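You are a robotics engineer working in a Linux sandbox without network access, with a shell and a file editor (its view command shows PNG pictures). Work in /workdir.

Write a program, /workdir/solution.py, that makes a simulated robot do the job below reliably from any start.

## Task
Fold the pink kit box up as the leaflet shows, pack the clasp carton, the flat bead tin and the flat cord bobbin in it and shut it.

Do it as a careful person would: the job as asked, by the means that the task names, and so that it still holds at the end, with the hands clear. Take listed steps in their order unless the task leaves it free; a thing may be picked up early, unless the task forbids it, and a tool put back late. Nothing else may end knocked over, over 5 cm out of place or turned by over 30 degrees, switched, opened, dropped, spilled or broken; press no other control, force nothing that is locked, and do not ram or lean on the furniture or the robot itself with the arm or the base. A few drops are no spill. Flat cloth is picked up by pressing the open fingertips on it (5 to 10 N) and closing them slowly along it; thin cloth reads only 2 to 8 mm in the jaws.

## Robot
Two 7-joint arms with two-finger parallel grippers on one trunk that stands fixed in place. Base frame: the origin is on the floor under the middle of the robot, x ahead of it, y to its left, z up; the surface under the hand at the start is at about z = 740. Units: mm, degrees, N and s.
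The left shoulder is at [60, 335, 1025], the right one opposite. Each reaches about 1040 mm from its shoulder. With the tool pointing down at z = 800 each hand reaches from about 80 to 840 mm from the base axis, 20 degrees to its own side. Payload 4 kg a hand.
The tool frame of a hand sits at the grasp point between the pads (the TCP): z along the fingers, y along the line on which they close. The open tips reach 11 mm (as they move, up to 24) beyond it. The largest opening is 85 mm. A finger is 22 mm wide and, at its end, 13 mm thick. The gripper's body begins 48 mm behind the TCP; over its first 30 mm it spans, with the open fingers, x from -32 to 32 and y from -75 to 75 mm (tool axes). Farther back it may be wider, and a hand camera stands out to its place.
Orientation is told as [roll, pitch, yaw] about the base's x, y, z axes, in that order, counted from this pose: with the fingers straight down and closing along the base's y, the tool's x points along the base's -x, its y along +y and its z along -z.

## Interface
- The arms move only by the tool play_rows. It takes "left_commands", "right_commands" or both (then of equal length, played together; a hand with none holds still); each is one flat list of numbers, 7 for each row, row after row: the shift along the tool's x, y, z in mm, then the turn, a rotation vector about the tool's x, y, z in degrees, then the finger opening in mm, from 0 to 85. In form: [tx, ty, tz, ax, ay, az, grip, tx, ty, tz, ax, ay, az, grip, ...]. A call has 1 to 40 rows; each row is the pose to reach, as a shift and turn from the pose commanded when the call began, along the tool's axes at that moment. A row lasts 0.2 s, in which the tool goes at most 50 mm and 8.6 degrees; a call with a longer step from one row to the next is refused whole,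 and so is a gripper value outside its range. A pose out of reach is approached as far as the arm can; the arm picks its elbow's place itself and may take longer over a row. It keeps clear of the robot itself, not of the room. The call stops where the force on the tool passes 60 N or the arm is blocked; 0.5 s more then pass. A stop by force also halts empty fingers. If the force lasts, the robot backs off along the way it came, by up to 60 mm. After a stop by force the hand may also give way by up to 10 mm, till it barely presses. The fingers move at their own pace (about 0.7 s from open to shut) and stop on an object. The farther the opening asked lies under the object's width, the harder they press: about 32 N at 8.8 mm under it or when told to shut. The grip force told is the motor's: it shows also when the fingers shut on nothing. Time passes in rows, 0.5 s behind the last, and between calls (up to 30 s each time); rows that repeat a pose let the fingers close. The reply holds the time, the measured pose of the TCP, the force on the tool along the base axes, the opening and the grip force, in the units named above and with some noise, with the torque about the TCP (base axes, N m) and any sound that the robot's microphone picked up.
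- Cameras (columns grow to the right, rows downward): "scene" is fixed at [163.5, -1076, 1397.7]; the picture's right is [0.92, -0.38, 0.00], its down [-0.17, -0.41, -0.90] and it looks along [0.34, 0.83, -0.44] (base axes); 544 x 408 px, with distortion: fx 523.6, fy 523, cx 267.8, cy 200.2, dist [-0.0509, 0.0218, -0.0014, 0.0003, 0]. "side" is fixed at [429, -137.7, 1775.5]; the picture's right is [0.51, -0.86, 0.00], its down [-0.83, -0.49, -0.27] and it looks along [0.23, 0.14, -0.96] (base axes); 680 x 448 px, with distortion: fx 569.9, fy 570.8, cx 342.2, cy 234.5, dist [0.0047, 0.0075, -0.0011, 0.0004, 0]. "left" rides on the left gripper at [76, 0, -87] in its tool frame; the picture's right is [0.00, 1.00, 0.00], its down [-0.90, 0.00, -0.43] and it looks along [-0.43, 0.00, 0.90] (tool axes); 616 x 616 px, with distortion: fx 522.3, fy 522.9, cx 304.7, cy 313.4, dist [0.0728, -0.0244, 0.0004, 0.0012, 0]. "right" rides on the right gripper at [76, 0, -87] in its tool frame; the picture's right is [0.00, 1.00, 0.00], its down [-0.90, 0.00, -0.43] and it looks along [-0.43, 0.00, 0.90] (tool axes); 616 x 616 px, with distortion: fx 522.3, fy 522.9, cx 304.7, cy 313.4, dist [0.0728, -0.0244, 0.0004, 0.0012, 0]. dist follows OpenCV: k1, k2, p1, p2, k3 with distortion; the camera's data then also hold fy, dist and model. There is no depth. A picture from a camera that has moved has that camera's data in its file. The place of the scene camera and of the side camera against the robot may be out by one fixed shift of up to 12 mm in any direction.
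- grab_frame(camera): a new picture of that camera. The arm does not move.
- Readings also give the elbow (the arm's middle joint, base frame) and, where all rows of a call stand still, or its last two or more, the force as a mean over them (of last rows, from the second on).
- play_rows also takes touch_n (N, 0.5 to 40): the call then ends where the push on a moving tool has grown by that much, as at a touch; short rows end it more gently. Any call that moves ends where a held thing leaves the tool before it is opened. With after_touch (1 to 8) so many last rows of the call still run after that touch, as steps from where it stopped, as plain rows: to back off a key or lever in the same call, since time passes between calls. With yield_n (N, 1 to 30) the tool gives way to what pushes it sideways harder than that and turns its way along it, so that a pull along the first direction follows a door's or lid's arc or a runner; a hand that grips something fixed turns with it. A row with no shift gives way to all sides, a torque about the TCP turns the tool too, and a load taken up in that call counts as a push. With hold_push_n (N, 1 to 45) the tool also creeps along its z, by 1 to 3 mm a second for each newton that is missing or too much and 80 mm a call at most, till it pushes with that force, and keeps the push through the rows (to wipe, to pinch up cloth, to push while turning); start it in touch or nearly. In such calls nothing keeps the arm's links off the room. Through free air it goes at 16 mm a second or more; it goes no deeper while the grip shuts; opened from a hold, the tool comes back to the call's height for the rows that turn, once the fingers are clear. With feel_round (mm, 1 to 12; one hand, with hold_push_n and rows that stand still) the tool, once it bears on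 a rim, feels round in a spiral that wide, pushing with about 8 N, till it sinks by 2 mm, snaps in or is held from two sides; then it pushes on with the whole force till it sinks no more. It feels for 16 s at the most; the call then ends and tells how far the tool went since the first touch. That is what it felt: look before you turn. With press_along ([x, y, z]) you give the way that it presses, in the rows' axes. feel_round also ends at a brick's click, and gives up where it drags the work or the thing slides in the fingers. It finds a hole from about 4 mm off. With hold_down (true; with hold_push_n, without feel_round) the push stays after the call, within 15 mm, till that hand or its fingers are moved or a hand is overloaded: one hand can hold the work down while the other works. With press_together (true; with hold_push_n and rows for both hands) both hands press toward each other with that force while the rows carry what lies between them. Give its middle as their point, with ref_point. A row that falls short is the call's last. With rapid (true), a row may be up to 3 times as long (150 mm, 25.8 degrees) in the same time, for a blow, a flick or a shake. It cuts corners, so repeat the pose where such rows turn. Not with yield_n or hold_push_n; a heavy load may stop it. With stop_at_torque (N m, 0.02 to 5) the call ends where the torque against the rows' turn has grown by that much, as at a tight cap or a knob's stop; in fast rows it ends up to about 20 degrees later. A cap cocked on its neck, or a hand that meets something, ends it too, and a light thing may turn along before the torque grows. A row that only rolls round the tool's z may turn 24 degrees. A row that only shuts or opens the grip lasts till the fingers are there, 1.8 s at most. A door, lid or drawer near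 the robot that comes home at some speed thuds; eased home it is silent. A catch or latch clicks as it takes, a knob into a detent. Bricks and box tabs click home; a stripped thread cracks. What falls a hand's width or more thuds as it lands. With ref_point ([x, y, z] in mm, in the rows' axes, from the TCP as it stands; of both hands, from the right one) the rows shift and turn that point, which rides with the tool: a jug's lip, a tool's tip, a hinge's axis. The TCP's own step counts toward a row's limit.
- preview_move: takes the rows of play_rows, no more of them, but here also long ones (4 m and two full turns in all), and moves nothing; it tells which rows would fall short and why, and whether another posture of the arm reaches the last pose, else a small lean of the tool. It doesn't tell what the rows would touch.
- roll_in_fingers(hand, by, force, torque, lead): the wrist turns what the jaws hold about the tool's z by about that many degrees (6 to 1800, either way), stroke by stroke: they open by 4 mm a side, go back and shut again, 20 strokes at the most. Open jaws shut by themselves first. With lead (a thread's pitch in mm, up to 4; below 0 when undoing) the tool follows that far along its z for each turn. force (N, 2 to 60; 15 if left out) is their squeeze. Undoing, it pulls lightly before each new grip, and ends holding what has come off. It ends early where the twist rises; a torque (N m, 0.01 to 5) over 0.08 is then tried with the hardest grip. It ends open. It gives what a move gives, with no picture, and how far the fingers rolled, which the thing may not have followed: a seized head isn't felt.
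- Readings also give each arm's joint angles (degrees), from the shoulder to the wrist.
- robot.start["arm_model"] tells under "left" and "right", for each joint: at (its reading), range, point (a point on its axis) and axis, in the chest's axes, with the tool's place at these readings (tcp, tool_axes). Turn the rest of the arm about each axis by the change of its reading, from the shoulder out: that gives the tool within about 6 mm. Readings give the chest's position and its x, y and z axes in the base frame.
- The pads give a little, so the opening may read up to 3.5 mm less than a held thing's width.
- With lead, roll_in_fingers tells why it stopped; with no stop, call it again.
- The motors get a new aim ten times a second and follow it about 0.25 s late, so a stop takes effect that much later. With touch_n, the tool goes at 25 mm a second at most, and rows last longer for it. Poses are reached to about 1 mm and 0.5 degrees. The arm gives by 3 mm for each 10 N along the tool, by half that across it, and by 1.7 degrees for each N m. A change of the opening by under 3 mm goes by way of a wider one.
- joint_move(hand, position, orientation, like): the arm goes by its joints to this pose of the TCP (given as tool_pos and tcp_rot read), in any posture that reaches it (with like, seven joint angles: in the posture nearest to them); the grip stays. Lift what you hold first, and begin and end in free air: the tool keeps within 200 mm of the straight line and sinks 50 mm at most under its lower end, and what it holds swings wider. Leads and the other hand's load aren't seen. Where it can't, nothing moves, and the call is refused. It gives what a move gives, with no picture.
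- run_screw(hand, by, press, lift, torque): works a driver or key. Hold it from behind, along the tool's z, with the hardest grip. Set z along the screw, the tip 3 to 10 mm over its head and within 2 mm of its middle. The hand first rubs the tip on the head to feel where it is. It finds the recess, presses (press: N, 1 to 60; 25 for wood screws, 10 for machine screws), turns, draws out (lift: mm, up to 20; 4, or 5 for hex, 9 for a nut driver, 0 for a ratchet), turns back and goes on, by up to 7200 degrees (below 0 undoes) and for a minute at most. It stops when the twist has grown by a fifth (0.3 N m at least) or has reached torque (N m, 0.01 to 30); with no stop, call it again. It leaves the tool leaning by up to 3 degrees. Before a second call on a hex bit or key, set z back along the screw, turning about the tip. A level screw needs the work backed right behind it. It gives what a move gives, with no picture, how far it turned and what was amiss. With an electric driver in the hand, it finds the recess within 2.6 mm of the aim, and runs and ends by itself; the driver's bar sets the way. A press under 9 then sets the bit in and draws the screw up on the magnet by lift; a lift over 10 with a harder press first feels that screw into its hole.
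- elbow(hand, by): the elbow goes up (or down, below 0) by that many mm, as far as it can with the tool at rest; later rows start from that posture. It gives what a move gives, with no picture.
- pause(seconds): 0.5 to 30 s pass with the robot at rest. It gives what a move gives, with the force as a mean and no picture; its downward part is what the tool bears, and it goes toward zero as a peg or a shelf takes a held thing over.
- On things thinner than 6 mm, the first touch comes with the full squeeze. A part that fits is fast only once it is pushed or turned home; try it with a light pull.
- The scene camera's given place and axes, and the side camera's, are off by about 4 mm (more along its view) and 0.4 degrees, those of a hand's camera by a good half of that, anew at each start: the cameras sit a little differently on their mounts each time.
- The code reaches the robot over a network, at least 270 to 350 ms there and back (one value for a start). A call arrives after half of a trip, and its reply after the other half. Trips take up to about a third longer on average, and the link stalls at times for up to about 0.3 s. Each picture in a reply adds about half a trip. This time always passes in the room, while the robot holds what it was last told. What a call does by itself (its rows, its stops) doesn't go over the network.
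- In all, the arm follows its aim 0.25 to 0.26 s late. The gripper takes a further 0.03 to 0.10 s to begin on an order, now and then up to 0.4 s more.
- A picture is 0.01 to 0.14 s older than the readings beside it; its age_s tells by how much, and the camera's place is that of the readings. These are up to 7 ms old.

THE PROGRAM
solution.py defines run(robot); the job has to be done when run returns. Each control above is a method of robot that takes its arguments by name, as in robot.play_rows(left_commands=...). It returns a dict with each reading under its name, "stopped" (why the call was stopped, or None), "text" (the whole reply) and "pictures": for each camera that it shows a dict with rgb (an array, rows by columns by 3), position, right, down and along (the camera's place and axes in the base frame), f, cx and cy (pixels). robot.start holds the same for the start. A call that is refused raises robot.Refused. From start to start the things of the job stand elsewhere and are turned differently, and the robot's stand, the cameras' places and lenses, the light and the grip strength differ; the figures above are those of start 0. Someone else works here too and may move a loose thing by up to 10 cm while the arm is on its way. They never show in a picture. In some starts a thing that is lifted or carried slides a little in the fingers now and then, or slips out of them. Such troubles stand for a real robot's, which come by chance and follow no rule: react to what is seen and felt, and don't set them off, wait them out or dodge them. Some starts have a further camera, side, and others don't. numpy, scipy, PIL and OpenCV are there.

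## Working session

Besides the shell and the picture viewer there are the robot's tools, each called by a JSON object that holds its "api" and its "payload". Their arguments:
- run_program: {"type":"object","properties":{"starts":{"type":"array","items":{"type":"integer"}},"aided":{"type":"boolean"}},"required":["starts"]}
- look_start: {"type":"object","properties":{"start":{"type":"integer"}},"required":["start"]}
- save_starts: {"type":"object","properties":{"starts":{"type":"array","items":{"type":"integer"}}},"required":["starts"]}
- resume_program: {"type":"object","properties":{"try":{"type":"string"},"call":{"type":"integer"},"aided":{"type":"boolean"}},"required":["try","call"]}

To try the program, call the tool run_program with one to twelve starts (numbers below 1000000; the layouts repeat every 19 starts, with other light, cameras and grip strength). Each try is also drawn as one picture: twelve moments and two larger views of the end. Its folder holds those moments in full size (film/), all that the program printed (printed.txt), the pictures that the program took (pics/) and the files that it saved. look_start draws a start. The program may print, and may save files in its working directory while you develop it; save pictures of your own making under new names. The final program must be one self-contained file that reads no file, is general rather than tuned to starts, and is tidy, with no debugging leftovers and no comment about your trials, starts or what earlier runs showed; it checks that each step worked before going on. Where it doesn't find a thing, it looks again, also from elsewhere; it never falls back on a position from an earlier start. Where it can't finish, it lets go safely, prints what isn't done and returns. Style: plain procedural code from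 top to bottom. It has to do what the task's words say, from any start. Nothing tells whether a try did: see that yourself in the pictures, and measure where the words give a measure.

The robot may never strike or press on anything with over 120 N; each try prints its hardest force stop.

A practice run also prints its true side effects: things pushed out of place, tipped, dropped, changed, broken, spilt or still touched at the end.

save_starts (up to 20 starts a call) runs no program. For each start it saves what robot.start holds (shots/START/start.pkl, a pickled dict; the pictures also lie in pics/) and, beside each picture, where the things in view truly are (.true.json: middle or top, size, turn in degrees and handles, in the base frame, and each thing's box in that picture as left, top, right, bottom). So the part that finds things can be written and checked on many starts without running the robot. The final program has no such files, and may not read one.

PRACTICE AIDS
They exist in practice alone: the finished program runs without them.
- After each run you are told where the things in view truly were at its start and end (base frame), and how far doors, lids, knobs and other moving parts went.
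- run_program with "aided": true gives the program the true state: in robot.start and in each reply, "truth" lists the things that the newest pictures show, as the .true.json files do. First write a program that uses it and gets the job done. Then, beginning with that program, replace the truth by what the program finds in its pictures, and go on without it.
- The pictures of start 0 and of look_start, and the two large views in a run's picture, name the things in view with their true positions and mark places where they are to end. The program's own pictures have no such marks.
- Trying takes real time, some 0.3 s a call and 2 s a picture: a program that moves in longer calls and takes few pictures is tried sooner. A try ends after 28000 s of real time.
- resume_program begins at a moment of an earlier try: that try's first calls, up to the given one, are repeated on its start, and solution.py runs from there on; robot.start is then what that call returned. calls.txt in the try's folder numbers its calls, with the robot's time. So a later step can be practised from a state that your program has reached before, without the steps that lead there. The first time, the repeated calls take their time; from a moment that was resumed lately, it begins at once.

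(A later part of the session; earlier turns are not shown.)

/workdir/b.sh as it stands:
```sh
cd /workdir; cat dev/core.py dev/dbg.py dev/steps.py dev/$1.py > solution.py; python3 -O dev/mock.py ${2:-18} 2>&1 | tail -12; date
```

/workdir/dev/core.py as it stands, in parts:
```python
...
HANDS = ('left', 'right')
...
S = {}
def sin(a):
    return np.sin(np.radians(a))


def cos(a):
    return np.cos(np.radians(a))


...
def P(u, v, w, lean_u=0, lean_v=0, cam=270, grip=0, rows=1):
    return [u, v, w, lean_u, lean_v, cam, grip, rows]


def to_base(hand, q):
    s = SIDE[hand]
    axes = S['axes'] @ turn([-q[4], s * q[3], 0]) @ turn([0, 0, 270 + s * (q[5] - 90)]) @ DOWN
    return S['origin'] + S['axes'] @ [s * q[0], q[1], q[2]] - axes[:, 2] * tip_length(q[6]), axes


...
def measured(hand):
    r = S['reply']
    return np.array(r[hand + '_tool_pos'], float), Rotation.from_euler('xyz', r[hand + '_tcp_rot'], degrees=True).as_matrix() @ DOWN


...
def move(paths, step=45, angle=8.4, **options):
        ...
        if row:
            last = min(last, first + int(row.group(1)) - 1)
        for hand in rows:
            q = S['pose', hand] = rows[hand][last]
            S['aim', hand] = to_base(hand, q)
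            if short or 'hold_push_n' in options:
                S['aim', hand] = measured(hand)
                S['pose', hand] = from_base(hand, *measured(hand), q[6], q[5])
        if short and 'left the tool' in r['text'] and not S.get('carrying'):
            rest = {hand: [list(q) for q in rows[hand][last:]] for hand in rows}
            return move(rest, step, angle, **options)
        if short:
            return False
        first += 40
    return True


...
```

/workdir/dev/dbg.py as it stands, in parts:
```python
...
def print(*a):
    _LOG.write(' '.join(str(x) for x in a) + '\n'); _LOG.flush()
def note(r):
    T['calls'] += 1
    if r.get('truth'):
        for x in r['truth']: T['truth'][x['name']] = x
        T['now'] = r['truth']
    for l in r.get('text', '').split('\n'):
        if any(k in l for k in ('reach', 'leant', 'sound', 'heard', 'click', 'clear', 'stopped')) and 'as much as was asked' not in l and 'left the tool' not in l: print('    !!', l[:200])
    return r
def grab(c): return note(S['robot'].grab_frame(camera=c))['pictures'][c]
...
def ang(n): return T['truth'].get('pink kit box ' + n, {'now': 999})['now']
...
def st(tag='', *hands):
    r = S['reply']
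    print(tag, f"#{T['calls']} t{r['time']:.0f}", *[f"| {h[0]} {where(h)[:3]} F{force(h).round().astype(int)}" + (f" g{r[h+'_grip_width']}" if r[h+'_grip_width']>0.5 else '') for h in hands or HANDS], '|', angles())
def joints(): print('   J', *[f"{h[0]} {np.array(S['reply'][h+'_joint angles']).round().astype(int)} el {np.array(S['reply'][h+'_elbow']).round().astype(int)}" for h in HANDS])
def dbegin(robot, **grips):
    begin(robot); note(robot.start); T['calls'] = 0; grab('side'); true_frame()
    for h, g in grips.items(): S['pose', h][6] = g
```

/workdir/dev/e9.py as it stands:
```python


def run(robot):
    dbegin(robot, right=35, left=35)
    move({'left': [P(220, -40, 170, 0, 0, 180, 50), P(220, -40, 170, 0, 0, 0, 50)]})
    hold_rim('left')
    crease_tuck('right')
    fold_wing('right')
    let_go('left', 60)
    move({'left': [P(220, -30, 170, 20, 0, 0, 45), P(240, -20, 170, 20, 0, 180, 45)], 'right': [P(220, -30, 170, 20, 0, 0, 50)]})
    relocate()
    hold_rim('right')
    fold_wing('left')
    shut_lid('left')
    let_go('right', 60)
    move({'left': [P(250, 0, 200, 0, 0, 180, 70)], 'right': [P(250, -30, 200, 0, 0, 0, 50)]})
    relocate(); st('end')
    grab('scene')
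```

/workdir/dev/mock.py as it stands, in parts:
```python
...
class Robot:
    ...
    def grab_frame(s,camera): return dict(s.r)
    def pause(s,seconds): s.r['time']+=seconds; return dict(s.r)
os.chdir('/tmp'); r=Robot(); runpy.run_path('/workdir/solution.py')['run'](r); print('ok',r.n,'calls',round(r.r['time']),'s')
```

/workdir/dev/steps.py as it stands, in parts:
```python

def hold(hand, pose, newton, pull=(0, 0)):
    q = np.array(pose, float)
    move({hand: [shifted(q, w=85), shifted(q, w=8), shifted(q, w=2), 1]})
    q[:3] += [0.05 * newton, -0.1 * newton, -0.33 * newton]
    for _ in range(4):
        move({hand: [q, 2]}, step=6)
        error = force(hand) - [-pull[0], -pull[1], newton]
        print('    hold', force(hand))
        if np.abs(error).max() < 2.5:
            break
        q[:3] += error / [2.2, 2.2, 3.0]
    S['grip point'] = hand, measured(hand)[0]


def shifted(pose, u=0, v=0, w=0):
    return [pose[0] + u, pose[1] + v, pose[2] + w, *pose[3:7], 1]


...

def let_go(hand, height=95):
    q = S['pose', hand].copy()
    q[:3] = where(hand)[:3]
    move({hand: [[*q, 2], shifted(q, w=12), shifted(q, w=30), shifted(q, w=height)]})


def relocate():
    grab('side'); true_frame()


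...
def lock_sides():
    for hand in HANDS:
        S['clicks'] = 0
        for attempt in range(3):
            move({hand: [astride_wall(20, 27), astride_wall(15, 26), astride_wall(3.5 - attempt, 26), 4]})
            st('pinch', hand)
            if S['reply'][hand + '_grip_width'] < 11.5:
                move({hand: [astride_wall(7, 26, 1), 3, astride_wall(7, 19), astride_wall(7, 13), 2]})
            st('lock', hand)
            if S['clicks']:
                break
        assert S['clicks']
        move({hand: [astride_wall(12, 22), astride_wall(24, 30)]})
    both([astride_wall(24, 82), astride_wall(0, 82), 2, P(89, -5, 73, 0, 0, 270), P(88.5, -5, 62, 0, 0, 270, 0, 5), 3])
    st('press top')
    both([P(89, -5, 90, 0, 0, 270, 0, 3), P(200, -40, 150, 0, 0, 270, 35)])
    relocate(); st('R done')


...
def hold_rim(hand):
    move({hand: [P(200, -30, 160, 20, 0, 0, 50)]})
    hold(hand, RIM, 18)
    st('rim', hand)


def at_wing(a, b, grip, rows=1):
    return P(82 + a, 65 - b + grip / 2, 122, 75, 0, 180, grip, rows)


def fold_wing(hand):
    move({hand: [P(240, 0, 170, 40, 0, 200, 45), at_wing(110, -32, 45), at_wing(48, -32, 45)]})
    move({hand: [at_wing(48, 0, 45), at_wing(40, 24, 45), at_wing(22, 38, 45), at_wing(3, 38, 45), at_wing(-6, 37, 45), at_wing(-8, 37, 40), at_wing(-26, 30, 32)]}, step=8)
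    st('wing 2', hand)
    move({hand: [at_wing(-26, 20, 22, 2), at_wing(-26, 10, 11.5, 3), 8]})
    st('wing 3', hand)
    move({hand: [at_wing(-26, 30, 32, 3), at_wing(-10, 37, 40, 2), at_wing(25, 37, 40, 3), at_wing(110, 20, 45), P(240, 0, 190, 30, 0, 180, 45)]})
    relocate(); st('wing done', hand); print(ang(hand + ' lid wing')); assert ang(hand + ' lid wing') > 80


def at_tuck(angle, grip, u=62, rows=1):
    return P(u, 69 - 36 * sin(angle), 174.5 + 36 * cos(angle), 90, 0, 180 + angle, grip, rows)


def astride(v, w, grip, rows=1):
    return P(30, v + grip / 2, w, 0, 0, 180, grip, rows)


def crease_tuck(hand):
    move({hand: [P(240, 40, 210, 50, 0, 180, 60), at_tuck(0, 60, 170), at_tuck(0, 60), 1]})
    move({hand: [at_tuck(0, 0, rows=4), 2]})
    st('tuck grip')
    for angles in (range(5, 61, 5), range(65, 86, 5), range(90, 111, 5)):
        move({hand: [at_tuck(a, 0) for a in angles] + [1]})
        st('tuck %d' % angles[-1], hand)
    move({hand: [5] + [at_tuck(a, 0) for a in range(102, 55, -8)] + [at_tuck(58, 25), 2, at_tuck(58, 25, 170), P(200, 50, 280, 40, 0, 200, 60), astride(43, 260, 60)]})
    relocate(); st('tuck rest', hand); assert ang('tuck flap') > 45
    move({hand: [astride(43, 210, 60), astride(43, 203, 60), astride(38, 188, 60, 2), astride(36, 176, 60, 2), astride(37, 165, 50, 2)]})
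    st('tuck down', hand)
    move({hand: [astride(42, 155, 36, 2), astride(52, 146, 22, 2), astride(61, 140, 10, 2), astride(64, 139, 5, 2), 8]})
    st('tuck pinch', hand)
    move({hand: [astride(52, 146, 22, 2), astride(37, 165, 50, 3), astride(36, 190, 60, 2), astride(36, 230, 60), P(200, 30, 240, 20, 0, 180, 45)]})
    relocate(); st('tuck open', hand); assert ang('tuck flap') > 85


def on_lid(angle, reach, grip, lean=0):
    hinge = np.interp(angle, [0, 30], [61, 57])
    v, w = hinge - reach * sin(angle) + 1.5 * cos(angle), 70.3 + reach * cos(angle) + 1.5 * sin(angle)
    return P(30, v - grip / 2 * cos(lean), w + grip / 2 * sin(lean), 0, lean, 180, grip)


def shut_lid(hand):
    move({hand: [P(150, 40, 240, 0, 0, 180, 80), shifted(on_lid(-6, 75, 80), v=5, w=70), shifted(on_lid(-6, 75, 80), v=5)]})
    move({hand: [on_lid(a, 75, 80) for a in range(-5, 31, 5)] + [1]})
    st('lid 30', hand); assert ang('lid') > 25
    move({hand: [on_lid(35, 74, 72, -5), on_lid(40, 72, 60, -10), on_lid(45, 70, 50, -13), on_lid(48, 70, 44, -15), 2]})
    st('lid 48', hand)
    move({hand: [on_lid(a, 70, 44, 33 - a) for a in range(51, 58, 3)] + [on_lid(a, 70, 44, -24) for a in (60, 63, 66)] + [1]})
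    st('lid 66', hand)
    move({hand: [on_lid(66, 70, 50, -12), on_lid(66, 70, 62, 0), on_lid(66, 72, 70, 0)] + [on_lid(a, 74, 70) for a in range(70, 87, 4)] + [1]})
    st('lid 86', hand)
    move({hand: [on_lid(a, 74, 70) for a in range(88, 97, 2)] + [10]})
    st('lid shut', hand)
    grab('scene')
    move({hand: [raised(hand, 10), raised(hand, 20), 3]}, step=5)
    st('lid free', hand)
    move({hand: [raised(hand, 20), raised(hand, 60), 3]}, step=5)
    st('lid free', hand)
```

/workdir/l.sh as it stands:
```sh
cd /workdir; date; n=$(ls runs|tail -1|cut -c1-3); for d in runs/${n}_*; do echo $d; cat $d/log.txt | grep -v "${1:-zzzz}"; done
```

```bash
sh /workdir/l.sh "    hold"
```

```text
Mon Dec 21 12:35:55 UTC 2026
runs/036_start18
rim #7 t360 | l [ 95.5 -12.9  69.8] F[ 0 -1 18] g51.3 | bw=84 fw=84 lfe=90 liw=97 low=90 lwt=82 rfe=89 rwt=88 box [0 0 2] 0 t0
tuck grip #9 t368 | l [ 95.5 -12.8  69.7] F[ 1 -1 18] g51.3 | r [ 63.6  70.1 209. ] F[0 0 0] g2.7 | lid=2 tf=4 box [0 1 2] 0 t0
tuck 60 #10 t371 | r [ 63.5  38.6 192. ] F[ 0 -1  2] g3.4 | tf=63 box [0 1 1] 0 t0
tuck 85 #11 t373 | r [ 63.4  33.3 177.7] F[ 0 -1  3] g3.0 | tf=88 box [0 1 1] 0 t0
    !! the right upper arm leant on something, up to 64 N
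    !! stopped in row 6 (right hand): the arm was blocked (upper arm on something outside); the commanded pose is now the measured one
tuck 110 #12 t376 | r [ 72.9  40.6 164. ] F[ 0 -1  0] g3.2 | lid=6 riw=91 tf=111 box [10 11  2] -1 t1
    !! the right upper arm leant on something, up to 32 N
tuck rest #14 t383 | r [ 24.   63.7 259.5] F[1 2 0] g60.5 | lid=1 tf=60 box [0 0 1] 0 t0
tuck down #15 t386 | r [ 30.7  62.4 165.8] F[-1 -1  3] g50.3 | tf=110 box [0 0 1] 0 t0
tuck pinch #16 t390 | r [ 30.7  66.4 142.7] F[ 1 -2  9] g7.7 | lid=5 tf=172 box [1 4 2] 0 t0
tuck open #18 t394 | r [198.6  22.4 239.7] F[ 0 -1 -1] g45.1 | lid=1 tf=98 box [0 0 1] 0 t0
wing 2 #20 t404 | r [ 60.9  52.4 122. ] F[6 1 2] g36.1 | lid=6 rlw=66 row=90 box [-8  4  6] 2 t3
wing 3 #21 t408 | r [ 59.1  61.8 122.1] F[4 2 1] g24.1 | lid=4 rlw=69 box [-8 10  6] 6 t3
wing done #23 t413 | r [236.1  38.2 189.9] F[ 0 -1  0] g45.6 | bw=91 lid=2 rlw=37 box [0 0 2] 0 t0
37.0
```

View /workdir/runs/036_start18/film.png

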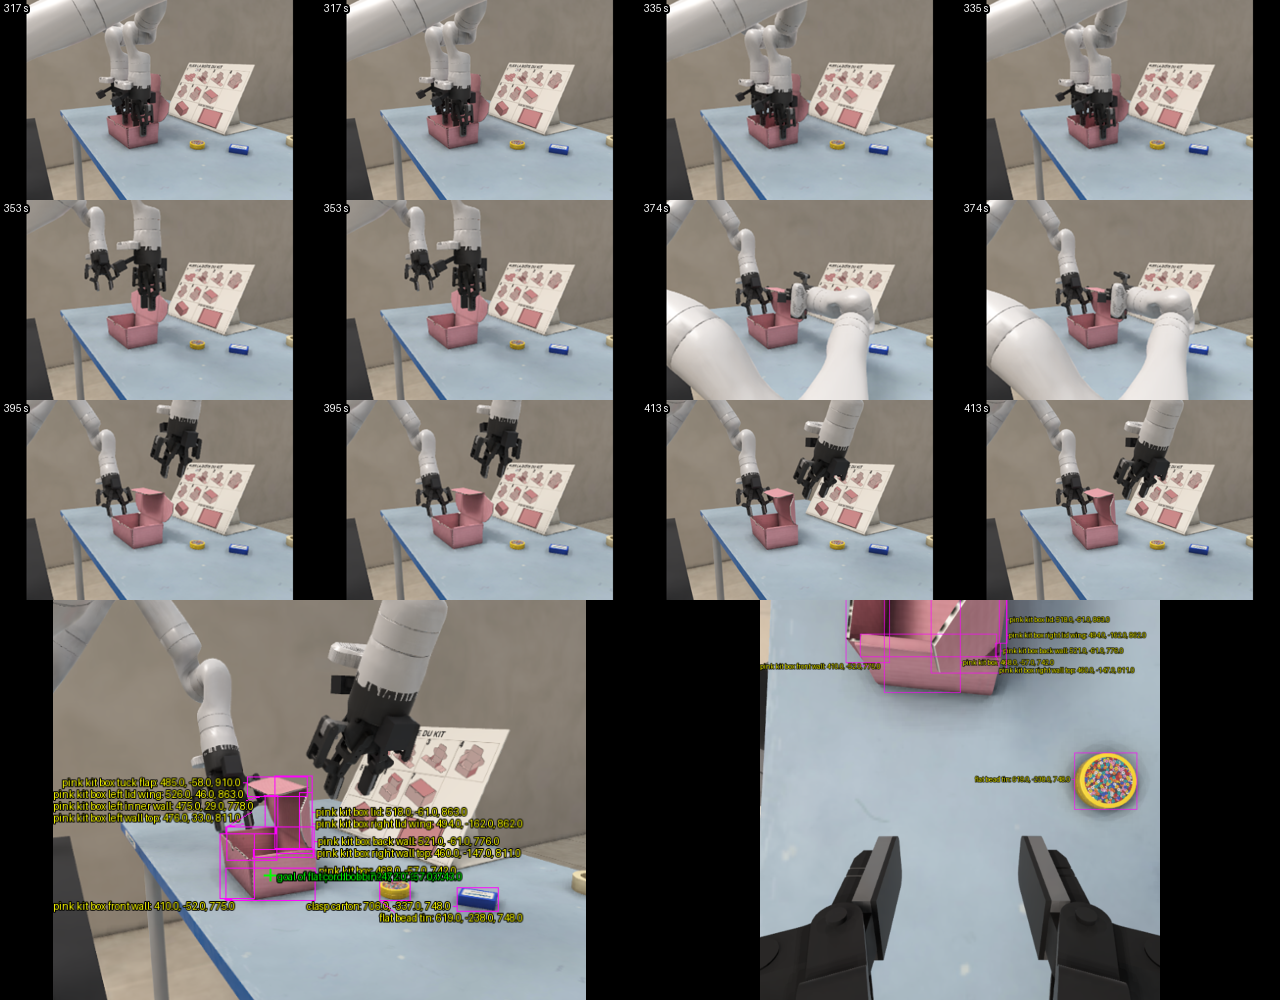

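```bash
cd /workdir; ls runs/036_start18/film runs/036_start18/pics; tail -25 runs/036_start18/calls.txt | tr '\n' ';'
```

```text
runs/036_start18/film:
00_317s.png
01_317s.png
02_335s.png
03_335s.png
04_353s.png
05_353s.png
06_374s.png
07_374s.png
08_395s.png
09_395s.png
10_413s.png
11_413s.png

runs/036_start18/pics:
164_side.json
164_side.png
165_side.json
165_side.png
180_side.json
180_side.png
185_side.json
185_side.png
190_side.json
190_side.png
125 342.8 s play_rows;126 343.2 s grab_frame;127 343.7 s grab_frame;128 351.4 s play_rows;129 353.1 s play_rows;130 355.4 s play_rows;131 357.0 s play_rows;132 358.4 s play_rows;133 359.9 s play_rows;134 365.2 s play_rows;135 367.9 s play_rows;136 371.4 s play_rows;137 373.4 s play_rows;138 375.6 s play_rows;139 383.0 s play_rows;140 383.3 s grab_frame;141 386.1 s play_rows;142 390.3 s play_rows;143 394.4 s play_rows;144 394.8 s grab_frame;145 398.8 s play_rows;146 404.4 s play_rows;147 407.8 s play_rows;148 412.6 s play_rows;149 413.0 s grab_frame;
```

```bash
cd /workdir && python3 - <<'E'
s=open('dev/steps.py').read()
s=s.replace('''    move({hand: [P(240, 40, 210, 50, 0, 180, 60), at_tuck(0, 60, 170), at_tuck(0, 60), 1]})
    move({hand: [at_tuck(0, 0, rows=4), 2]})
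    st('tuck grip')
    for angles in (range(5, 61, 5), range(65, 86, 5), range(90, 111, 5)):
        move({hand: [at_tuck(a, 0) for a in angles] + [1]})
        st('tuck %d' % angles[-1], hand)
    move({hand: [5] + [at_tuck(a, 0) for a in range(102, 55, -8)] + [at_tuck(58, 25), 2, at_tuck(58, 25, 170), P(200, 50, 280, 40, 0, 200, 60), astride(43, 260, 60)]})
    relocate(); st('tuck rest', hand); assert ang('tuck flap') > 45
    move({hand: [astride(43, 210, 60), astride(43, 203, 60), astride(38, 188, 60, 2),''','''    move({hand: [P(240, 40, 210, 50, 0, 180, 60), at_tuck(0, 60, 170)]})
    joints()
    S['reply'] = note(S['robot'].elbow(hand=hand, by=250)); print(S['reply']['text'][:200])
    joints()
    move({hand: [at_tuck(0, 60), 1, at_tuck(0, 0, rows=4), 2]})
    st('tuck grip'); joints()
    for angles in (range(5, 31, 5), range(35, 61, 5), range(65, 91, 5)):
        move({hand: [at_tuck(a, 0) for a in angles] + [1]})
        st('tuck %d' % angles[-1], hand); joints()
    move({hand: [5] + [at_tuck(a, 0) for a in range(82, 45, -8)] + [at_tuck(48, 25), 2, at_tuck(48, 25, 170), P(200, 50, 280, 40, 0, 200, 60), astride(46, 260, 60)]})
    relocate(); st('tuck rest', hand); assert ang('tuck flap') > 40
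    move({hand: [astride(47, 220, 60), astride(47, 209, 60), astride(42, 200, 60, 2), astride(38, 188, 60, 2),''')
s=s.replace('''    move({hand: [at_wing(48, 0, 45), at_wing(40, 24, 45), at_wing(22, 38, 45), at_wing(3, 38, 45), at_wing(-6, 37, 45), at_wing(-8, 37, 40), at_wing(-26, 30, 32)]}, step=8)
    st('wing 2', hand)
''','''    move({hand: [at_wing(48, 0, 45), at_wing(40, 24, 45), at_wing(22, 38, 45)]}, step=8)
    st('wing 1'); joints()
    move({hand: [at_wing(12, 38, 45)]}, step=8)
    st('wing 1b')
    move({hand: [at_wing(3, 38, 45)]}, step=8)
    st('wing 1c')
    move({hand: [at_wing(-6, 37, 45), at_wing(-8, 37, 40), at_wing(-26, 30, 32)]}, step=8)
    st('wing 2')
    if ang(hand + ' lid wing') < 100:
        grab('scene'); grab(hand); grab('side'); assert False
''')
open('dev/steps.py','w').write(s)
E
sh b.sh e9
```

```text
Traceback (most recent call last):
  File "/workdir/dev/mock.py", line 31, in <module>
    os.chdir('/tmp'); r=Robot(); runpy.run_path('/workdir/solution.py')['run'](r); print('ok',r.n,'calls',round(r.r['time']),'s')
                                 ~~~~~~~~~~~~~~~~~~~~~~~~~~~~~~~~~~~~~~~~~~~~~^^^
  File "/workdir/solution.py", line 499, in run
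    crease_tuck('right')
    ~~~~~~~~~~~^^^^^^^^^
  File "/workdir/solution.py", line 453, in crease_tuck
    S['reply'] = note(S['robot'].elbow(hand=hand, by=250)); print(S['reply']['text'][:200])
                      ^^^^^^^^^^^^^^^^
AttributeError: 'Robot' object has no attribute 'elbow'
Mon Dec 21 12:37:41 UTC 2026
```

{"api": "resume_program", "payload": {"try": "runs/035_start18", "call": 126, "aided": true}}

```text
start 18: the program crashed; ended at 412 s after 28 calls; force stops 0; side effects: kit mailer lid is still touched; kit mailer right dust is still touched; kit mailer left side is still touched; kit mailer left roll is still touched; picture: runs/037_start18/film.png
truly, at the start (base frame, mm): pink kit box middle [464.0, -50.0, 741.0], turned -88.0 degrees; clasp carton middle [706.0, -337.0, 748.0], turned 125.0 degrees; pink kit box inside top [468.0, -49.0, 743.0], turned -88.0 degrees; flat bead tin middle [619.0, -238.0, 748.0], turned -6.0 degrees; flat cord bobbin middle [652.0, 243.0, 748.0], turned 74.0 degrees; pink kit box left inner wall middle [455.0, 153.0, 741.0], turned to 0.0 degrees (shut 90.0, open 0.0); pink kit box left wall top middle [457.0, 116.0, 741.0], turned to 0.0 degrees (shut 90.0, open 0.0); pink kit box left outer wall middle [458.0, 78.0, 741.0], turned to -0.0 degrees (shut 90.0, open 0.0); pink kit box left back ear middle [546.0, 68.0, 741.0], turned to 0.0 degrees (shut 90.0, open 0.0); pink kit box left lid wing middle [634.0, 65.0, 741.0], turned to 0.0 degrees (shut 90.0, open 0.0); pink kit box left front ear middle [372.0, 60.0, 741.0], turned to -0.0 degrees (shut 90.0, open 0.0); pink kit box right inner wall middle [472.0, -253.0, 741.0], turned to 0.0 degrees (shut 90.0, open 0.0); pink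 kit box right wall top middle [471.0, -215.0, 741.0], turned to 0.0 degrees (shut 90.0, open 0.0); pink kit box right outer wall middle [469.0, -178.0, 741.0], turned to -0.0 degrees (shut 90.0, open 0.0); pink kit box back wall middle [552.0, -46.0, 741.0], turned to -0.0 degrees (shut 90.0, open 0.0); pink kit box right front ear middle [381.0, -167.0, 741.0], turned to -0.0 degrees (shut 90.0, open 0.0)
truly, at the end (base frame, mm): pink kit box middle [467.0, -49.0, 747.0], turned -86.0 degrees; clasp carton middle [706.0, -337.0, 748.0], turned 125.0 degrees; pink kit box inside top [471.0, -49.0, 748.0], turned -86.0 degrees; flat bead tin middle [619.0, -238.0, 748.0], turned -6.0 degrees; flat cord bobbin middle [652.0, 243.0, 748.0], turned 74.0 degrees; pink kit box right lid wing middle [504.0, -125.0, 872.0], turned to 81.4 degrees (shut 90.0, open 0.0); pink kit box left wall top middle [459.0, 44.0, 811.0], turned to 82.5 degrees (shut 90.0, open 0.0); pink kit box left outer wall middle [459.0, 46.0, 776.0], turned to 90.4 degrees (shut 90.0, open 0.0); pink kit box left inner wall middle [460.0, 38.0, 778.0], turned to 96.9 degrees (shut 90.0, open 0.0); pink kit box left front ear middle [426.0, 40.0, 777.0], turned to 90.6 degrees (shut 90.0, open 0.0); pink kit box right wall top middle [473.0, -135.0, 821.0], turned to 88.0 degrees (shut 90.0, open 0.0); pink kit box left back ear middle [491.0, 44.0, 776.0], turned to 91.0 degrees (shut 90.0, open 0.0); pink kit box left lid wing middle [514.0, 69.0, 861.0], turned to 0.3 degrees (shut 90.0, open 0.0); pink kit box right back ear middle [505.0, -134.0, 786.0], turned to 89.5 degrees (shut 90.0, open 0.0); pink kit box lid middle [522.0, -38.0, 868.0], turned to 3.3 degrees (shut 90.0, open 0.0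); pink kit box right inner wall middle [473.0, -133.0, 787.0], turned to 91.4 degrees (shut 90.0, open 0.0)
truly, parts that move: pink kit box left inner wall turns from 90 (shut) to 0 (open) degrees: 0 at the start, 0 to 96.9 on the way, 96.9 at the end; pink kit box left wall top turns from 90 (shut) to 0 (open) degrees: 0 at the start, 0 to 82.5 on the way, 82.5 at the end; pink kit box left outer wall turns from 90 (shut) to 0 (open) degrees: -0 at the start, -0 to 90.4 on the way, 90.4 at the end; pink kit box left back ear turns from 90 (shut) to 0 (open) degrees: 0 at the start, 0 to 91.1 on the way, 91 at the end; pink kit box left lid wing turns from 90 (shut) to 0 (open) degrees: 0 at the start, 0 to 1 on the way, 0.3 at the end; pink kit box left front ear turns from 90 (shut) to 0 (open) degrees: -0 at the start, -0 to 90.6 on the way, 90.6 at the end; pink kit box right inner wall turns from 90 (shut) to 0 (open) degrees: 0 at the start, 0 to 91.4 on the way, 91.4 at the end; pink kit box right wall top turns from 90 (shut) to 0 (open) degrees: 0 at the start, 0 to 88.1 on the way, 88 at the end
Traceback (most recent call last):
  File "solution.py", line 500, in run
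    fold_wing('right')
    ~~~~~~~~~^^^^^^^^^
  File "solution.py", line 435, in fold_wing
    grab('scene'); grab(hand); grab('side'); assert False
                                                    ^^^^^
AssertionError
```

```bash
sh /workdir/l.sh "    hold"
```

```text
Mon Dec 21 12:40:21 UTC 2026
runs/037_start18
rim #7 t360 | l [ 95.9 -13.7  69.6] F[ 2 -1 18] g51.3 | bw=84 fw=84 lbe=89 lfe=89 liw=97 low=90 lwt=82 rwt=88 box [0 0 2] 0 t0
   J l [ 16  35  -5 113 -45  30 -72] el [ 289  270 1373] r [-59  99 -86  87   7  63  94] el [ 266 -693  963]
time: 368.1
left_tool_pos: [447.4, 56.8, 828.4]
left_tcp_rot: [0.5, -25.7, -89.2]
left_ft_force: [-0.3, 0.6, 18.8]
left_moment: [-0.23, 0.16, -0.02]
left_grip_width: 51.3
left_gripper_force: 3.7
left_
   J l [ 16  35  -5 113 -45  30 -72] el [ 289  270 1373] r [-35  64 -19  88 -58  90 147] el [ 366 -549 1208]
tuck grip #10 t372 | l [ 96.1 -13.6  69.5] F[ 1 -1 19] g51.3 | r [ 63.4  69.5 209.4] F[0 0 0] g2.8 | lid=2 tf=4 box [0 1 2] 0 t0
   J l [ 16  35  -5 113 -45  30 -72] el [ 289  270 1373] r [-27  63 -22  95 -66  80 151] el [ 393 -506 1217]
tuck 30 #11 t374 | r [ 63.   50.7 205.2] F[ 0 -2  1] g3.3 | tf=32 box [0 1 2] 0 t0
   J l [ 16  35  -5 113 -45  30 -72] el [ 289  270 1373] r [-39  70 -42  98 -52  65 175] el [ 360 -583 1172]
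tuck 60 #12 t376 | r [ 63.1  38.1 192.1] F[-1 -1  2] g3.3 | tf=62 box [0 1 1] 0 t0
   J l [ 16  35  -5 113 -45  30 -72] el [ 289  270 1373] r [-52  91 -72 100 -14  45 175] el [ 310 -673 1020]
tuck 90 #13 t378 | r [ 63.4  34.6 174.3] F[ 0 -1  5] g2.7 | tf=94 box [0 1 1] 0 t0
   J l [ 16  35  -5 113 -45  30 -72] el [ 289  270 1373] r [-55 110 -90 100  22  46 176] el [ 282 -661  888]
tuck rest #15 t385 | r [ 31.6  75.9 259.1] F[1 0 0] g60.4 | tf=50 box [0 0 1] 0 t0
tuck down #16 t389 | r [ 31.5  61.9 165.4] F[-2 -1  3] g50.7 | tf=110 box [0 0 1] 0 t0
tuck pinch #17 t393 | r [ 31.5  64.8 139.5] F[ 0 -3  6] g8.6 | tf=172 box [0 0 1] 0 t0
tuck open #19 t397 | r [201.5  31.1 239.3] F[0 1 0] g45.1 | lid=-0 tf=98 box [0 0 2] 0 t0
wing 1 #22 t405 | l [ 98.5 -16.9  68.6] F[ 4 -1  4] g50.2 | r [108.6  51.4 123.3] F[4 1 1] g45.7 | lid=8 rbe=90 rlw=8 row=90 box [  7 -17   4] -9 t1
   J l [ 16  35  -5 113 -44  31 -73] el [ 289  272 1371] r [-53  86 -68  96  -2  47 107] el [ 303 -671 1063]
wing 1b #23 t406 | l [ 99.8 -17.   68.6] F[ 7 -1  4] g50.2 | r [ 98.7  51.8 122.5] F[5 2 0] g46.4 | riw=91 rlw=25 box [  3 -12   4] -5 t2
wing 1c #24 t408 | l [ 99.7 -17.   68.7] F[ 6 -1  5] g50.2 | r [ 88.9  50.9 121.8] F[5 1 1] g47.6 | lbe=91 rlw=41 box [ 1 -7  4] -2 t2
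wing 2 #25 t410 | l [ 99.1 -15.5  68.9] F[5 0 4] g50.2 | r [ 60.   52.8 121.8] F[5 2 2] g36.8 | lid=3 rlw=82 box [1 3 7] 4 t3
```

```bash
cd /workdir && python3 - <<'E'
s=open('dev/core.py').read()
s=s.replace('''        if short and 'left the tool' in r['text'] and not S.get('carrying'):
''','''        for hand in HANDS:
            if short and hand not in rows:
                S['aim', hand] = measured(hand)
                if hand == S.get('holder'):
                    move({hand: [2]})
        if short and 'left the tool' in r['text'] and not S.get('carrying'):
''')
open('dev/core.py','w').write(s)
s=open('dev/dbg.py').read()
s=s.replace(""" and 'left the tool' not in l: print('    !!', l[:200])""",""": print('    !!', 'left tool' if 'left the tool' in l else l[:200])""")
open('dev/dbg.py','w').write(s)
s=open('dev/steps.py').read()
s=s.replace("    S['grip point'] = hand, measured(hand)[0]\n\n\ndef shifted","    S['grip point'] = hand, measured(hand)[0]\n    S['holder'] = hand\n\n\ndef shifted")
s=s.replace("def let_go(hand, height=95):\n","def let_go(hand, height=95):\n    S['holder'] = None\n")
s=s.replace('''    move({hand: [P(240, 40, 210, 50, 0, 180, 60), at_tuck(0, 60, 170)]})
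    joints()
    S['reply'] = note(S['robot'].elbow(hand=hand, by=250)); print(S['reply']['text'][:200])
    joints()
''','''    move({hand: [P(240, 20, 230, 20, 0, 0, 60), P(220, 60, 220, 60, 0, 0, 60), at_tuck(0, 60, 170)]})
''')
s=s.replace("90, 0, 180 + angle, grip, rows)","90, 0, angle, grip, rows)")
s=s.replace("range(65, 91, 5)):","range(65, 101, 5)):")
s=s.replace("[at_tuck(a, 0) for a in range(82, 45, -8)] + [at_tuck(48, 25), 2, at_tuck(48, 25, 170), P(200, 50, 280, 40, 0, 200, 60), astride(46, 260, 60)]","[at_tuck(a, 0) for a in range(92, 50, -8)] + [at_tuck(52, 25), 2, at_tuck(52, 25, 170), P(200, 50, 280, 40, 0, 20, 60), astride(46, 260, 60)]")
s=s.replace("return P(30, v + grip / 2, w, 0, 0, 180, grip, rows)","return P(20, v + grip / 2, w, 0, 0, 0, grip, rows)")
s=s.replace("astride(36, 230, 60), P(200, 30, 240, 20, 0, 180, 45)]","astride(36, 230, 60), P(220, 30, 240, 0, 0, 0, 45), P(240, 0, 220, 20, 0, 180, 45)]")
s=s.replace('''    move({hand: [at_wing(12, 38, 45)]}, step=8)
    st('wing 1b')
    move({hand: [at_wing(3, 38, 45)]}, step=8)
    st('wing 1c')
    move({hand: [at_wing(-6''','''    move({hand: [at_wing(3, 38, 45), at_wing(-6''')
open('dev/steps.py','w').write(s)
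s=open('dev/mock.py').read()
s=s.replace("    def pause(","    def elbow(s,**k): return dict(s.r)\n    def pause(")
open('dev/mock.py','w').write(s)
E
sh b.sh e9
```

```text
ok 45 calls 135 s
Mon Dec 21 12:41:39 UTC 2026
```

{"api": "resume_program", "payload": {"try": "runs/035_start18", "call": 126, "aided": true}}

```text
start 18: the program crashed; ended at 417 s after 26 calls; force stops 0; side effects: kit mailer lid is still touched; kit mailer right dust is still touched; kit mailer left side is still touched; kit mailer left roll is still touched; picture: runs/038_start18/film.png
truly, at the start (base frame, mm): pink kit box middle [464.0, -50.0, 741.0], turned -88.0 degrees; clasp carton middle [706.0, -337.0, 748.0], turned 125.0 degrees; pink kit box inside top [468.0, -49.0, 743.0], turned -88.0 degrees; flat bead tin middle [619.0, -238.0, 748.0], turned -6.0 degrees; flat cord bobbin middle [652.0, 243.0, 748.0], turned 74.0 degrees; pink kit box left inner wall middle [455.0, 153.0, 741.0], turned to 0.0 degrees (shut 90.0, open 0.0); pink kit box left wall top middle [457.0, 116.0, 741.0], turned to 0.0 degrees (shut 90.0, open 0.0); pink kit box left outer wall middle [458.0, 78.0, 741.0], turned to -0.0 degrees (shut 90.0, open 0.0); pink kit box left back ear middle [546.0, 68.0, 741.0], turned to 0.0 degrees (shut 90.0, open 0.0); pink kit box left lid wing middle [634.0, 65.0, 741.0], turned to 0.0 degrees (shut 90.0, open 0.0); pink kit box left front ear middle [372.0, 60.0, 741.0], turned to -0.0 degrees (shut 90.0, open 0.0); pink kit box right inner wall middle [472.0, -253.0, 741.0], turned to 0.0 degrees (shut 90.0, open 0.0); pink kit box right wall top middle [471.0, -215.0, 741.0], turned to 0.0 degrees (shut 90.0, open 0.0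); pink kit box right outer wall middle [469.0, -178.0, 741.0], turned to -0.0 degrees (shut 90.0, open 0.0); pink kit box back wall middle [552.0, -46.0, 741.0], turned to -0.0 degrees (shut 90.0, open 0.0); pink kit box right front ear middle [381.0, -167.0, 741.0], turned to -0.0 degrees (shut 90.0, open 0.0)
truly, at the end (base frame, mm): pink kit box middle [458.0, -50.0, 749.0], turned -93.0 degrees; clasp carton middle [706.0, -337.0, 748.0], turned 125.0 degrees; flat bead tin middle [619.0, -238.0, 748.0], turned -6.0 degrees; flat cord bobbin middle [652.0, 243.0, 748.0], turned 74.0 degrees; pink kit box left wall top middle [463.0, 44.0, 811.0], turned to 82.5 degrees (shut 90.0, open 0.0); pink kit box right lid wing middle [479.0, -135.0, 875.0], turned to 61.4 degrees (shut 90.0, open 0.0); pink kit box left front ear middle [429.0, 44.0, 777.0], turned to 90.8 degrees (shut 90.0, open 0.0); pink kit box left outer wall middle [463.0, 45.0, 776.0], turned to 90.4 degrees (shut 90.0, open 0.0); pink kit box left inner wall middle [463.0, 38.0, 778.0], turned to 96.9 degrees (shut 90.0, open 0.0); pink kit box left back ear middle [493.0, 40.0, 775.0], turned to 91.1 degrees (shut 90.0, open 0.0); pink kit box left lid wing middle [510.0, 65.0, 860.0], turned to 1.0 degrees (shut 90.0, open 0.0); pink kit box right wall top middle [454.0, -134.0, 826.0], turned to 87.9 degrees (shut 90.0, open 0.0); pink kit box right back ear middle [484.0, -139.0, 790.0], turned to 89.5 degrees (shut 90.0, open 0.0); pink kit box lid middle [505.0, -42.0, 870.0], turned to 6.9 degrees (shut 90.0, open 0.0); pink kit box right inner wall middle [454.0, -133.0, 792.0], turned to 91.5 degrees (shut 90.0, open 0.0); pink kit box right outer wall middle [454.0, -140.0, 792.0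], turned to 89.6 degrees (shut 90.0, open 0.0)
truly, parts that move: pink kit box left inner wall turns from 90 (shut) to 0 (open) degrees: 0 at the start, 0 to 96.9 on the way, 96.9 at the end; pink kit box left wall top turns from 90 (shut) to 0 (open) degrees: 0 at the start, 0 to 82.5 on the way, 82.5 at the end; pink kit box left outer wall turns from 90 (shut) to 0 (open) degrees: -0 at the start, -0 to 90.4 on the way, 90.4 at the end; pink kit box left back ear turns from 90 (shut) to 0 (open) degrees: 0 at the start, 0 to 91.1 on the way, 91.1 at the end; pink kit box left lid wing turns from 90 (shut) to 0 (open) degrees: 0 at the start, 0 to 1 on the way, 1 at the end; pink kit box left front ear turns from 90 (shut) to 0 (open) degrees: -0 at the start, -0 to 90.8 on the way, 90.8 at the end; pink kit box right inner wall turns from 90 (shut) to 0 (open) degrees: 0 at the start, 0 to 91.5 on the way, 91.5 at the end; pink kit box right wall top turns from 90 (shut) to 0 (open) degrees: 0 at the start, 0 to 88.1 on the way, 87.9 at the end
Traceback (most recent call last):
  File "solution.py", line 500, in run
    fold_wing('right')
    ~~~~~~~~~^^^^^^^^^
  File "solution.py", line 438, in fold_wing
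    grab('scene'); grab(hand); grab('side'); assert False
                                                    ^^^^^
AssertionError
```

```bash
sh /workdir/l.sh "    hold"
```

```text
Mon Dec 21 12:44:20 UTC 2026
runs/038_start18
rim #6 t359 | l [ 96.4 -13.4  69.7] F[ 0  0 16] g51.3 | bw=84 fw=84 lbe=89 lfe=89 liw=97 low=90 lwt=82 rwt=88 box [0 0 2] 0 t1
tuck grip #9 t373 | l [ 96.1 -13.5  69.5] F[ 1  0 15] g51.3 | r [ 63.5  69.5 209.9] F[0 0 1] g2.9 | lid=2 tf=4 box [0 0 2] 0 t0
   J l [ 16  35  -5 113 -45  30 -72] el [ 293  270 1372] r [-40  72 -46  95 -48  63 -40] el [ 360 -597 1159]
tuck 30 #10 t375 | r [ 63.1  50.4 205.3] F[ 0 -1  3] g3.3 | tf=32 box [0 1 1] 0 t0
   J l [ 16  35  -5 113 -45  30 -72] el [ 292  270 1370] r [-45  76 -53  98 -42  57 -13] el [ 345 -623 1131]
tuck 60 #11 t377 | r [ 63.1  37.3 192.2] F[-1  0  4] g3.3 | tf=63 box [0 1 1] 0 t0
   J l [ 16  35  -5 113 -45  30 -72] el [ 292  270 1370] r [-48  81 -59 100 -34  52  13] el [ 330 -646 1092]
tuck 100 #12 t380 | r [ 63.5  33.8 168.2] F[-1 -1  4] g2.6 | tf=103 box [0 1 1] 0 t0
   J l [ 16  35  -5 113 -45  30 -72] el [ 292  270 1370] r [-52  91 -66 100 -19  47  43] el [ 317 -665 1023]
tuck rest #14 t387 | r [ 21.5  74.2 260.1] F[-2  1  0] g60.4 | tf=55 box [0 0 1] 0 t0
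tuck down #15 t391 | r [ 20.5  62.8 165.8] F[0 0 3] g50.4 | tf=110 box [0 0 1] 0 t0
tuck pinch #16 t395 | r [ 20.9  64.1 140.4] F[ 0 -4  7] g8.9 | tf=172 box [0 0 1] 0 t0
tuck open #18 t403 | r [241.8   0.9 218.4] F[ 0 -1  0] g45.4 | lid=-0 tf=98 box [0 0 1] 0 t0
    !! left tool
wing 1 #22 t412 | l [100.2 -19.1  66.2] F[ 3 -2 11] g51.6 | r [108.2  49.3 123.9] F[4 1 2] g45.4 | lid=6 rbe=90 rlw=5 row=90 box [  9 -19   6] -11 t3
   J l [ 16  35  -5 113 -44  31 -73] el [ 294  270 1368] r [-49  76 -54  97 -23  50 125] el [ 323 -640 1128]
wing 2 #23 t416 | l [104.9 -17.8  66. ] F[ 9 -2 12] g52.0 | r [ 61.6  52.6 121.8] F[8 1 2] g35.2 | lbe=91 riw=92 rlw=61 box [ 2 -6  9] -4 t5
```

```bash
cd /workdir && python3 - <<'E'
s=open('dev/steps.py').read()
s=s.replace('''def at_wing(''','''def hold_floor(hand):
    q = P(0, -24, 4.9, 0, -10, 270, 60)
    move({hand: [P(180, -70, 170, 0, -10, 270, 60), shifted(q, v=-26, w=150), shifted(q, v=-14, w=85)]})
    hold(hand, q, 25, above=20)
    st('floor', hand)


def leave_floor(hand):
    let_go(hand, 30)
    q = P(0, -24, 4.9, 0, -10, 270, 60)
    move({hand: [shifted(q, v=-14, w=85), shifted(q, v=-26, w=150), P(220, -60, 170, 0, -10, 270, 60)]})


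def at_wing(''')
s=s.replace('''def hold(hand, pose, newton, pull=(0, 0)):
    q = np.array(pose, float)
    move({hand: [shifted(q, w=85),''','''def hold(hand, pose, newton, pull=(0, 0), above=85):
    q = np.array(pose, float)
    move({hand: [shifted(q, w=above),''')
s=s.replace("    st('wing 1'); joints()","    st('wing 1')")
s=s.replace("return P(30, v - grip / 2 * cos(lean), w + grip / 2 * sin(lean), 0, lean, 180, grip)","return P(0, v - grip / 2 * cos(lean), w + grip / 2 * sin(lean), 0, lean, 0, grip)")
s=s.replace("move({hand: [P(150, 40, 240, 0, 0, 180, 80), shifted(on_lid","move({hand: [P(220, 20, 240, 0, 0, 0, 80), shifted(on_lid")
open('dev/steps.py','w').write(s)
open('dev/e9.py','w').write('''

def run(robot):
    dbegin(robot, right=45, left=50)
    let_go('left', 60)
    move({'left': [P(200, -40, 170, 20, 0, 0, 50)]})
    relocate()
    hold_floor('left')
    fold_wing('right')
    leave_floor('left')
    relocate()
    hold_floor('right')
    fold_wing('left')
    leave_floor('right')
    relocate()
    hold_rim('right')
    shut_lid('left')
    let_go('right', 60)
    move({'left': [P(250, 0, 200, 0, 0, 0, 70)], 'right': [P(250, -30, 200, 0, 0, 0, 50)]})
    relocate(); st('end')
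    grab('scene')
''')
E
sh b.sh e9
```

```text
ok 44 calls 129 s
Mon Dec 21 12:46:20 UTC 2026
```

{"api": "resume_program", "payload": {"try": "runs/038_start18", "call": 145, "aided": true}}

```text
start 18: the program crashed; ended at 514 s after 41 calls; force stops 0; side effects: kit mailer lid is still touched; kit mailer right side is still touched; kit mailer right roll is still touched; picture: runs/039_start18/film.png
truly, at the start (base frame, mm): pink kit box middle [464.0, -50.0, 741.0], turned -88.0 degrees; clasp carton middle [706.0, -337.0, 748.0], turned 125.0 degrees; pink kit box inside top [468.0, -49.0, 743.0], turned -88.0 degrees; flat bead tin middle [619.0, -238.0, 748.0], turned -6.0 degrees; flat cord bobbin middle [652.0, 243.0, 748.0], turned 74.0 degrees; pink kit box left inner wall middle [455.0, 153.0, 741.0], turned to 0.0 degrees (shut 90.0, open 0.0); pink kit box left wall top middle [457.0, 116.0, 741.0], turned to 0.0 degrees (shut 90.0, open 0.0); pink kit box left outer wall middle [458.0, 78.0, 741.0], turned to -0.0 degrees (shut 90.0, open 0.0); pink kit box left back ear middle [546.0, 68.0, 741.0], turned to 0.0 degrees (shut 90.0, open 0.0); pink kit box left lid wing middle [634.0, 65.0, 741.0], turned to 0.0 degrees (shut 90.0, open 0.0); pink kit box left front ear middle [372.0, 60.0, 741.0], turned to -0.0 degrees (shut 90.0, open 0.0); pink kit box right inner wall middle [472.0, -253.0, 741.0], turned to 0.0 degrees (shut 90.0, open 0.0); pink kit box right wall top middle [471.0, -215.0, 741.0], turned to 0.0 degrees (shut 90.0, open 0.0); pink kit box right outer wall middle [469.0, -178.0, 741.0], turned to -0.0 degrees (shut 90.0, open 0.0); pink kit box back wall middle [552.0, -46.0, 741.0], turned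 to -0.0 degrees (shut 90.0, open 0.0); pink kit box right front ear middle [381.0, -167.0, 741.0], turned to -0.0 degrees (shut 90.0, open 0.0)
truly, at the end (base frame, mm): pink kit box middle [460.0, -48.0, 741.0], turned -89.0 degrees; clasp carton middle [706.0, -337.0, 748.0], turned 125.0 degrees; pink kit box inside top [464.0, -48.0, 743.0], turned -89.0 degrees; flat bead tin middle [619.0, -238.0, 748.0], turned -6.0 degrees; flat cord bobbin middle [652.0, 243.0, 748.0], turned 74.0 degrees; pink kit box tuck flap middle [444.0, -48.0, 890.0], turned to 97.9 degrees (shut 90.0, open 0.0); pink kit box right wall top middle [462.0, -138.0, 811.0], turned to 88.0 degrees (shut 90.0, open 0.0); pink kit box right lid wing middle [470.0, -130.0, 848.0], turned to 90.0 degrees (shut 90.0, open 0.0); pink kit box right outer wall middle [462.0, -141.0, 776.0], turned to 89.6 degrees (shut 90.0, open 0.0); pink kit box right front ear middle [428.0, -138.0, 777.0], turned to 89.6 degrees (shut 90.0, open 0.0); pink kit box right inner wall middle [462.0, -134.0, 777.0], turned to 91.4 degrees (shut 90.0, open 0.0); pink kit box lid middle [492.0, -47.0, 858.0], turned to 22.8 degrees (shut 90.0, open 0.0); pink kit box left lid wing middle [467.0, 35.0, 848.0], turned to 89.6 degrees (shut 90.0, open 0.0); pink kit box left wall top middle [459.0, 42.0, 811.0], turned to 82.2 degrees (shut 90.0, open 0.0); pink kit box front wall middle [403.0, -49.0, 775.0], turned to 83.6 degrees (shut 90.0, open 0.0); pink kit box back wall middle [514.0, -47.0, 776.0], turned to 91.1 degrees (shut 90.0, open 0.0)
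truly, parts that move: pink kit box left inner wall turns from 90 (shut) to 0 (open) degrees: 0 at the start, 0 to 96.9 on the way, 96.9 at the end; pink kit box left wall top turns from 90 (shut) to 0 (open) degrees: 0 at the start, 0 to 82.5 on the way, 82.2 at the end; pink kit box left outer wall turns from 90 (shut) to 0 (open) degrees: -0 at the start, -0 to 90.1 on the way, 89.6 at the end; pink kit box left back ear turns from 90 (shut) to 0 (open) degrees: 0 at the start, 0 to 89.8 on the way, 89.4 at the end; pink kit box left lid wing turns from 90 (shut) to 0 (open) degrees: 0 at the start, 0 to 161.2 on the way, 89.6 at the end; pink kit box left front ear turns from 90 (shut) to 0 (open) degrees: -0 at the start, -0 to 89.8 on the way, 89.4 at the end; pink kit box right inner wall turns from 90 (shut) to 0 (open) degrees: 0 at the start, 0 to 91.4 on the way, 91.4 at the end; pink kit box right wall top turns from 90 (shut) to 0 (open) degrees: 0 at the start, 0 to 88.1 on the way, 88 at the end
Traceback (most recent call last):
  File "solution.py", line 522, in run
    shut_lid('left')
    ~~~~~~~~^^^^^^^^
  File "solution.py", line 492, in shut_lid
    st('lid 30', hand); assert ang('lid') > 25
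                               ^^^^^^^^^^^^^^^
AssertionError
```

```bash
sh /workdir/l.sh "    hold"
```

```text
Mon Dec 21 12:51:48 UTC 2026
runs/039_start18
    !! left tool
floor #10 t429 | l [  0.7 -27.3   3.7] F[ 0 -2 23] g62.9 | bw=83 fw=84 lfe=89 liw=97 low=90 lwt=82 rfe=89 riw=91 row=90 rwt=88 box [1 0 1] 0 t0
wing 1 #12 t436 | l [  0.7 -27.3   3.7] F[ 2 -1 24] g62.9 | r [104.4  50.3 121.5] F[ 1  1 -1] g44.6 | rbe=89 rlw=67 box [1 0 1] 0 t0
wing 2 #13 t439 | l [  0.7 -27.3   3.7] F[ 1  0 24] g62.9 | r [ 56.8  51.2 121.8] F[ 2  1 -1] g32.0 | rlw=134 tf=98 box [1 0 1] 0 t0
wing 3 #14 t442 | r [ 56.9  60.8 122.2] F[3 1 0] g11.2 | lid=2 rlw=163 box [1 0 1] 0 t0
wing done #16 t446 | r [241.9   1.  190.2] F[1 1 1] g45.8 | lbe=89 box [0 0 1] 0 t0
163.2
    !! left tool
floor #24 t464 | r [  0.3 -23.4   3.9] F[ 2  0 23] g62.5 |  box [0 0 1] 0 t0
wing 1 #26 t472 | l [104.2  48.1 119.5] F[1 1 1] g44.8 | r [  0.1 -23.5   3.9] F[ 3  0 22] g62.5 | llw=66 box [0 0 1] 0 t0
wing 2 #27 t475 | l [ 56.7  50.2 118.8] F[ 1 -1  0] g32.1 | r [  0.1 -23.5   4. ] F[ 1  1 22] g62.5 | llw=133 box [0 0 1] 0 t0
wing 3 #28 t478 | l [ 56.9  59.6 118.9] F[ 0 -1  0] g12.2 | llw=161 box [0 0 1] 0 t0
wing done #30 t482 | l [238.9  -1.  189.3] F[ 0  0 -1] g45.3 |  box [0 0 1] 0 t0
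161.2
    !! left tool
rim #39 t504 | r [101.3 -16.8  67.2] F[ 0  0 18] g51.0 | lid=0 llw=90 rlw=90 box [0 0 2] 0 t0
lid 30 #41 t514 | l [  1.5 -17.8 137.7] F[0 2 3] g80.8 | lid=23 box [ 0 -1  1] 0 t0
```

```bash
cd /workdir && python3 - <<'E'
s=open('dev/steps.py').read()
s=s.replace("hinge = np.interp(angle, [0, 30], [61, 57])","hinge = np.interp(angle, [-6, 15], [61, 52])")
s=s.replace("assert ang('lid') > 25","assert ang('lid') > 20")
s=s.replace("at_wing(-26, 10, 11.5, 3)","at_wing(-26, 9.5, 10.5, 3)")
open('dev/steps.py','w').write(s)
open('dev/e9.py','w').write('''

def run(robot):
    dbegin(robot, right=50, left=45)
    S['holder'] = 'right'
    S['pose', 'right'][2] -= 7
    S['aim', 'right'] = to_base('right', S['pose', 'right'])
    shut_lid('left')
    let_go('right', 60)
    move({'left': [P(250, 0, 200, 0, 0, 0, 70)], 'right': [P(250, -30, 200, 0, 0, 0, 50)]})
    relocate(); st('end')
    grab('scene')
''')
E
sh b.sh e9
```

```text
ok 10 calls 38 s
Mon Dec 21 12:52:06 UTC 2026
```

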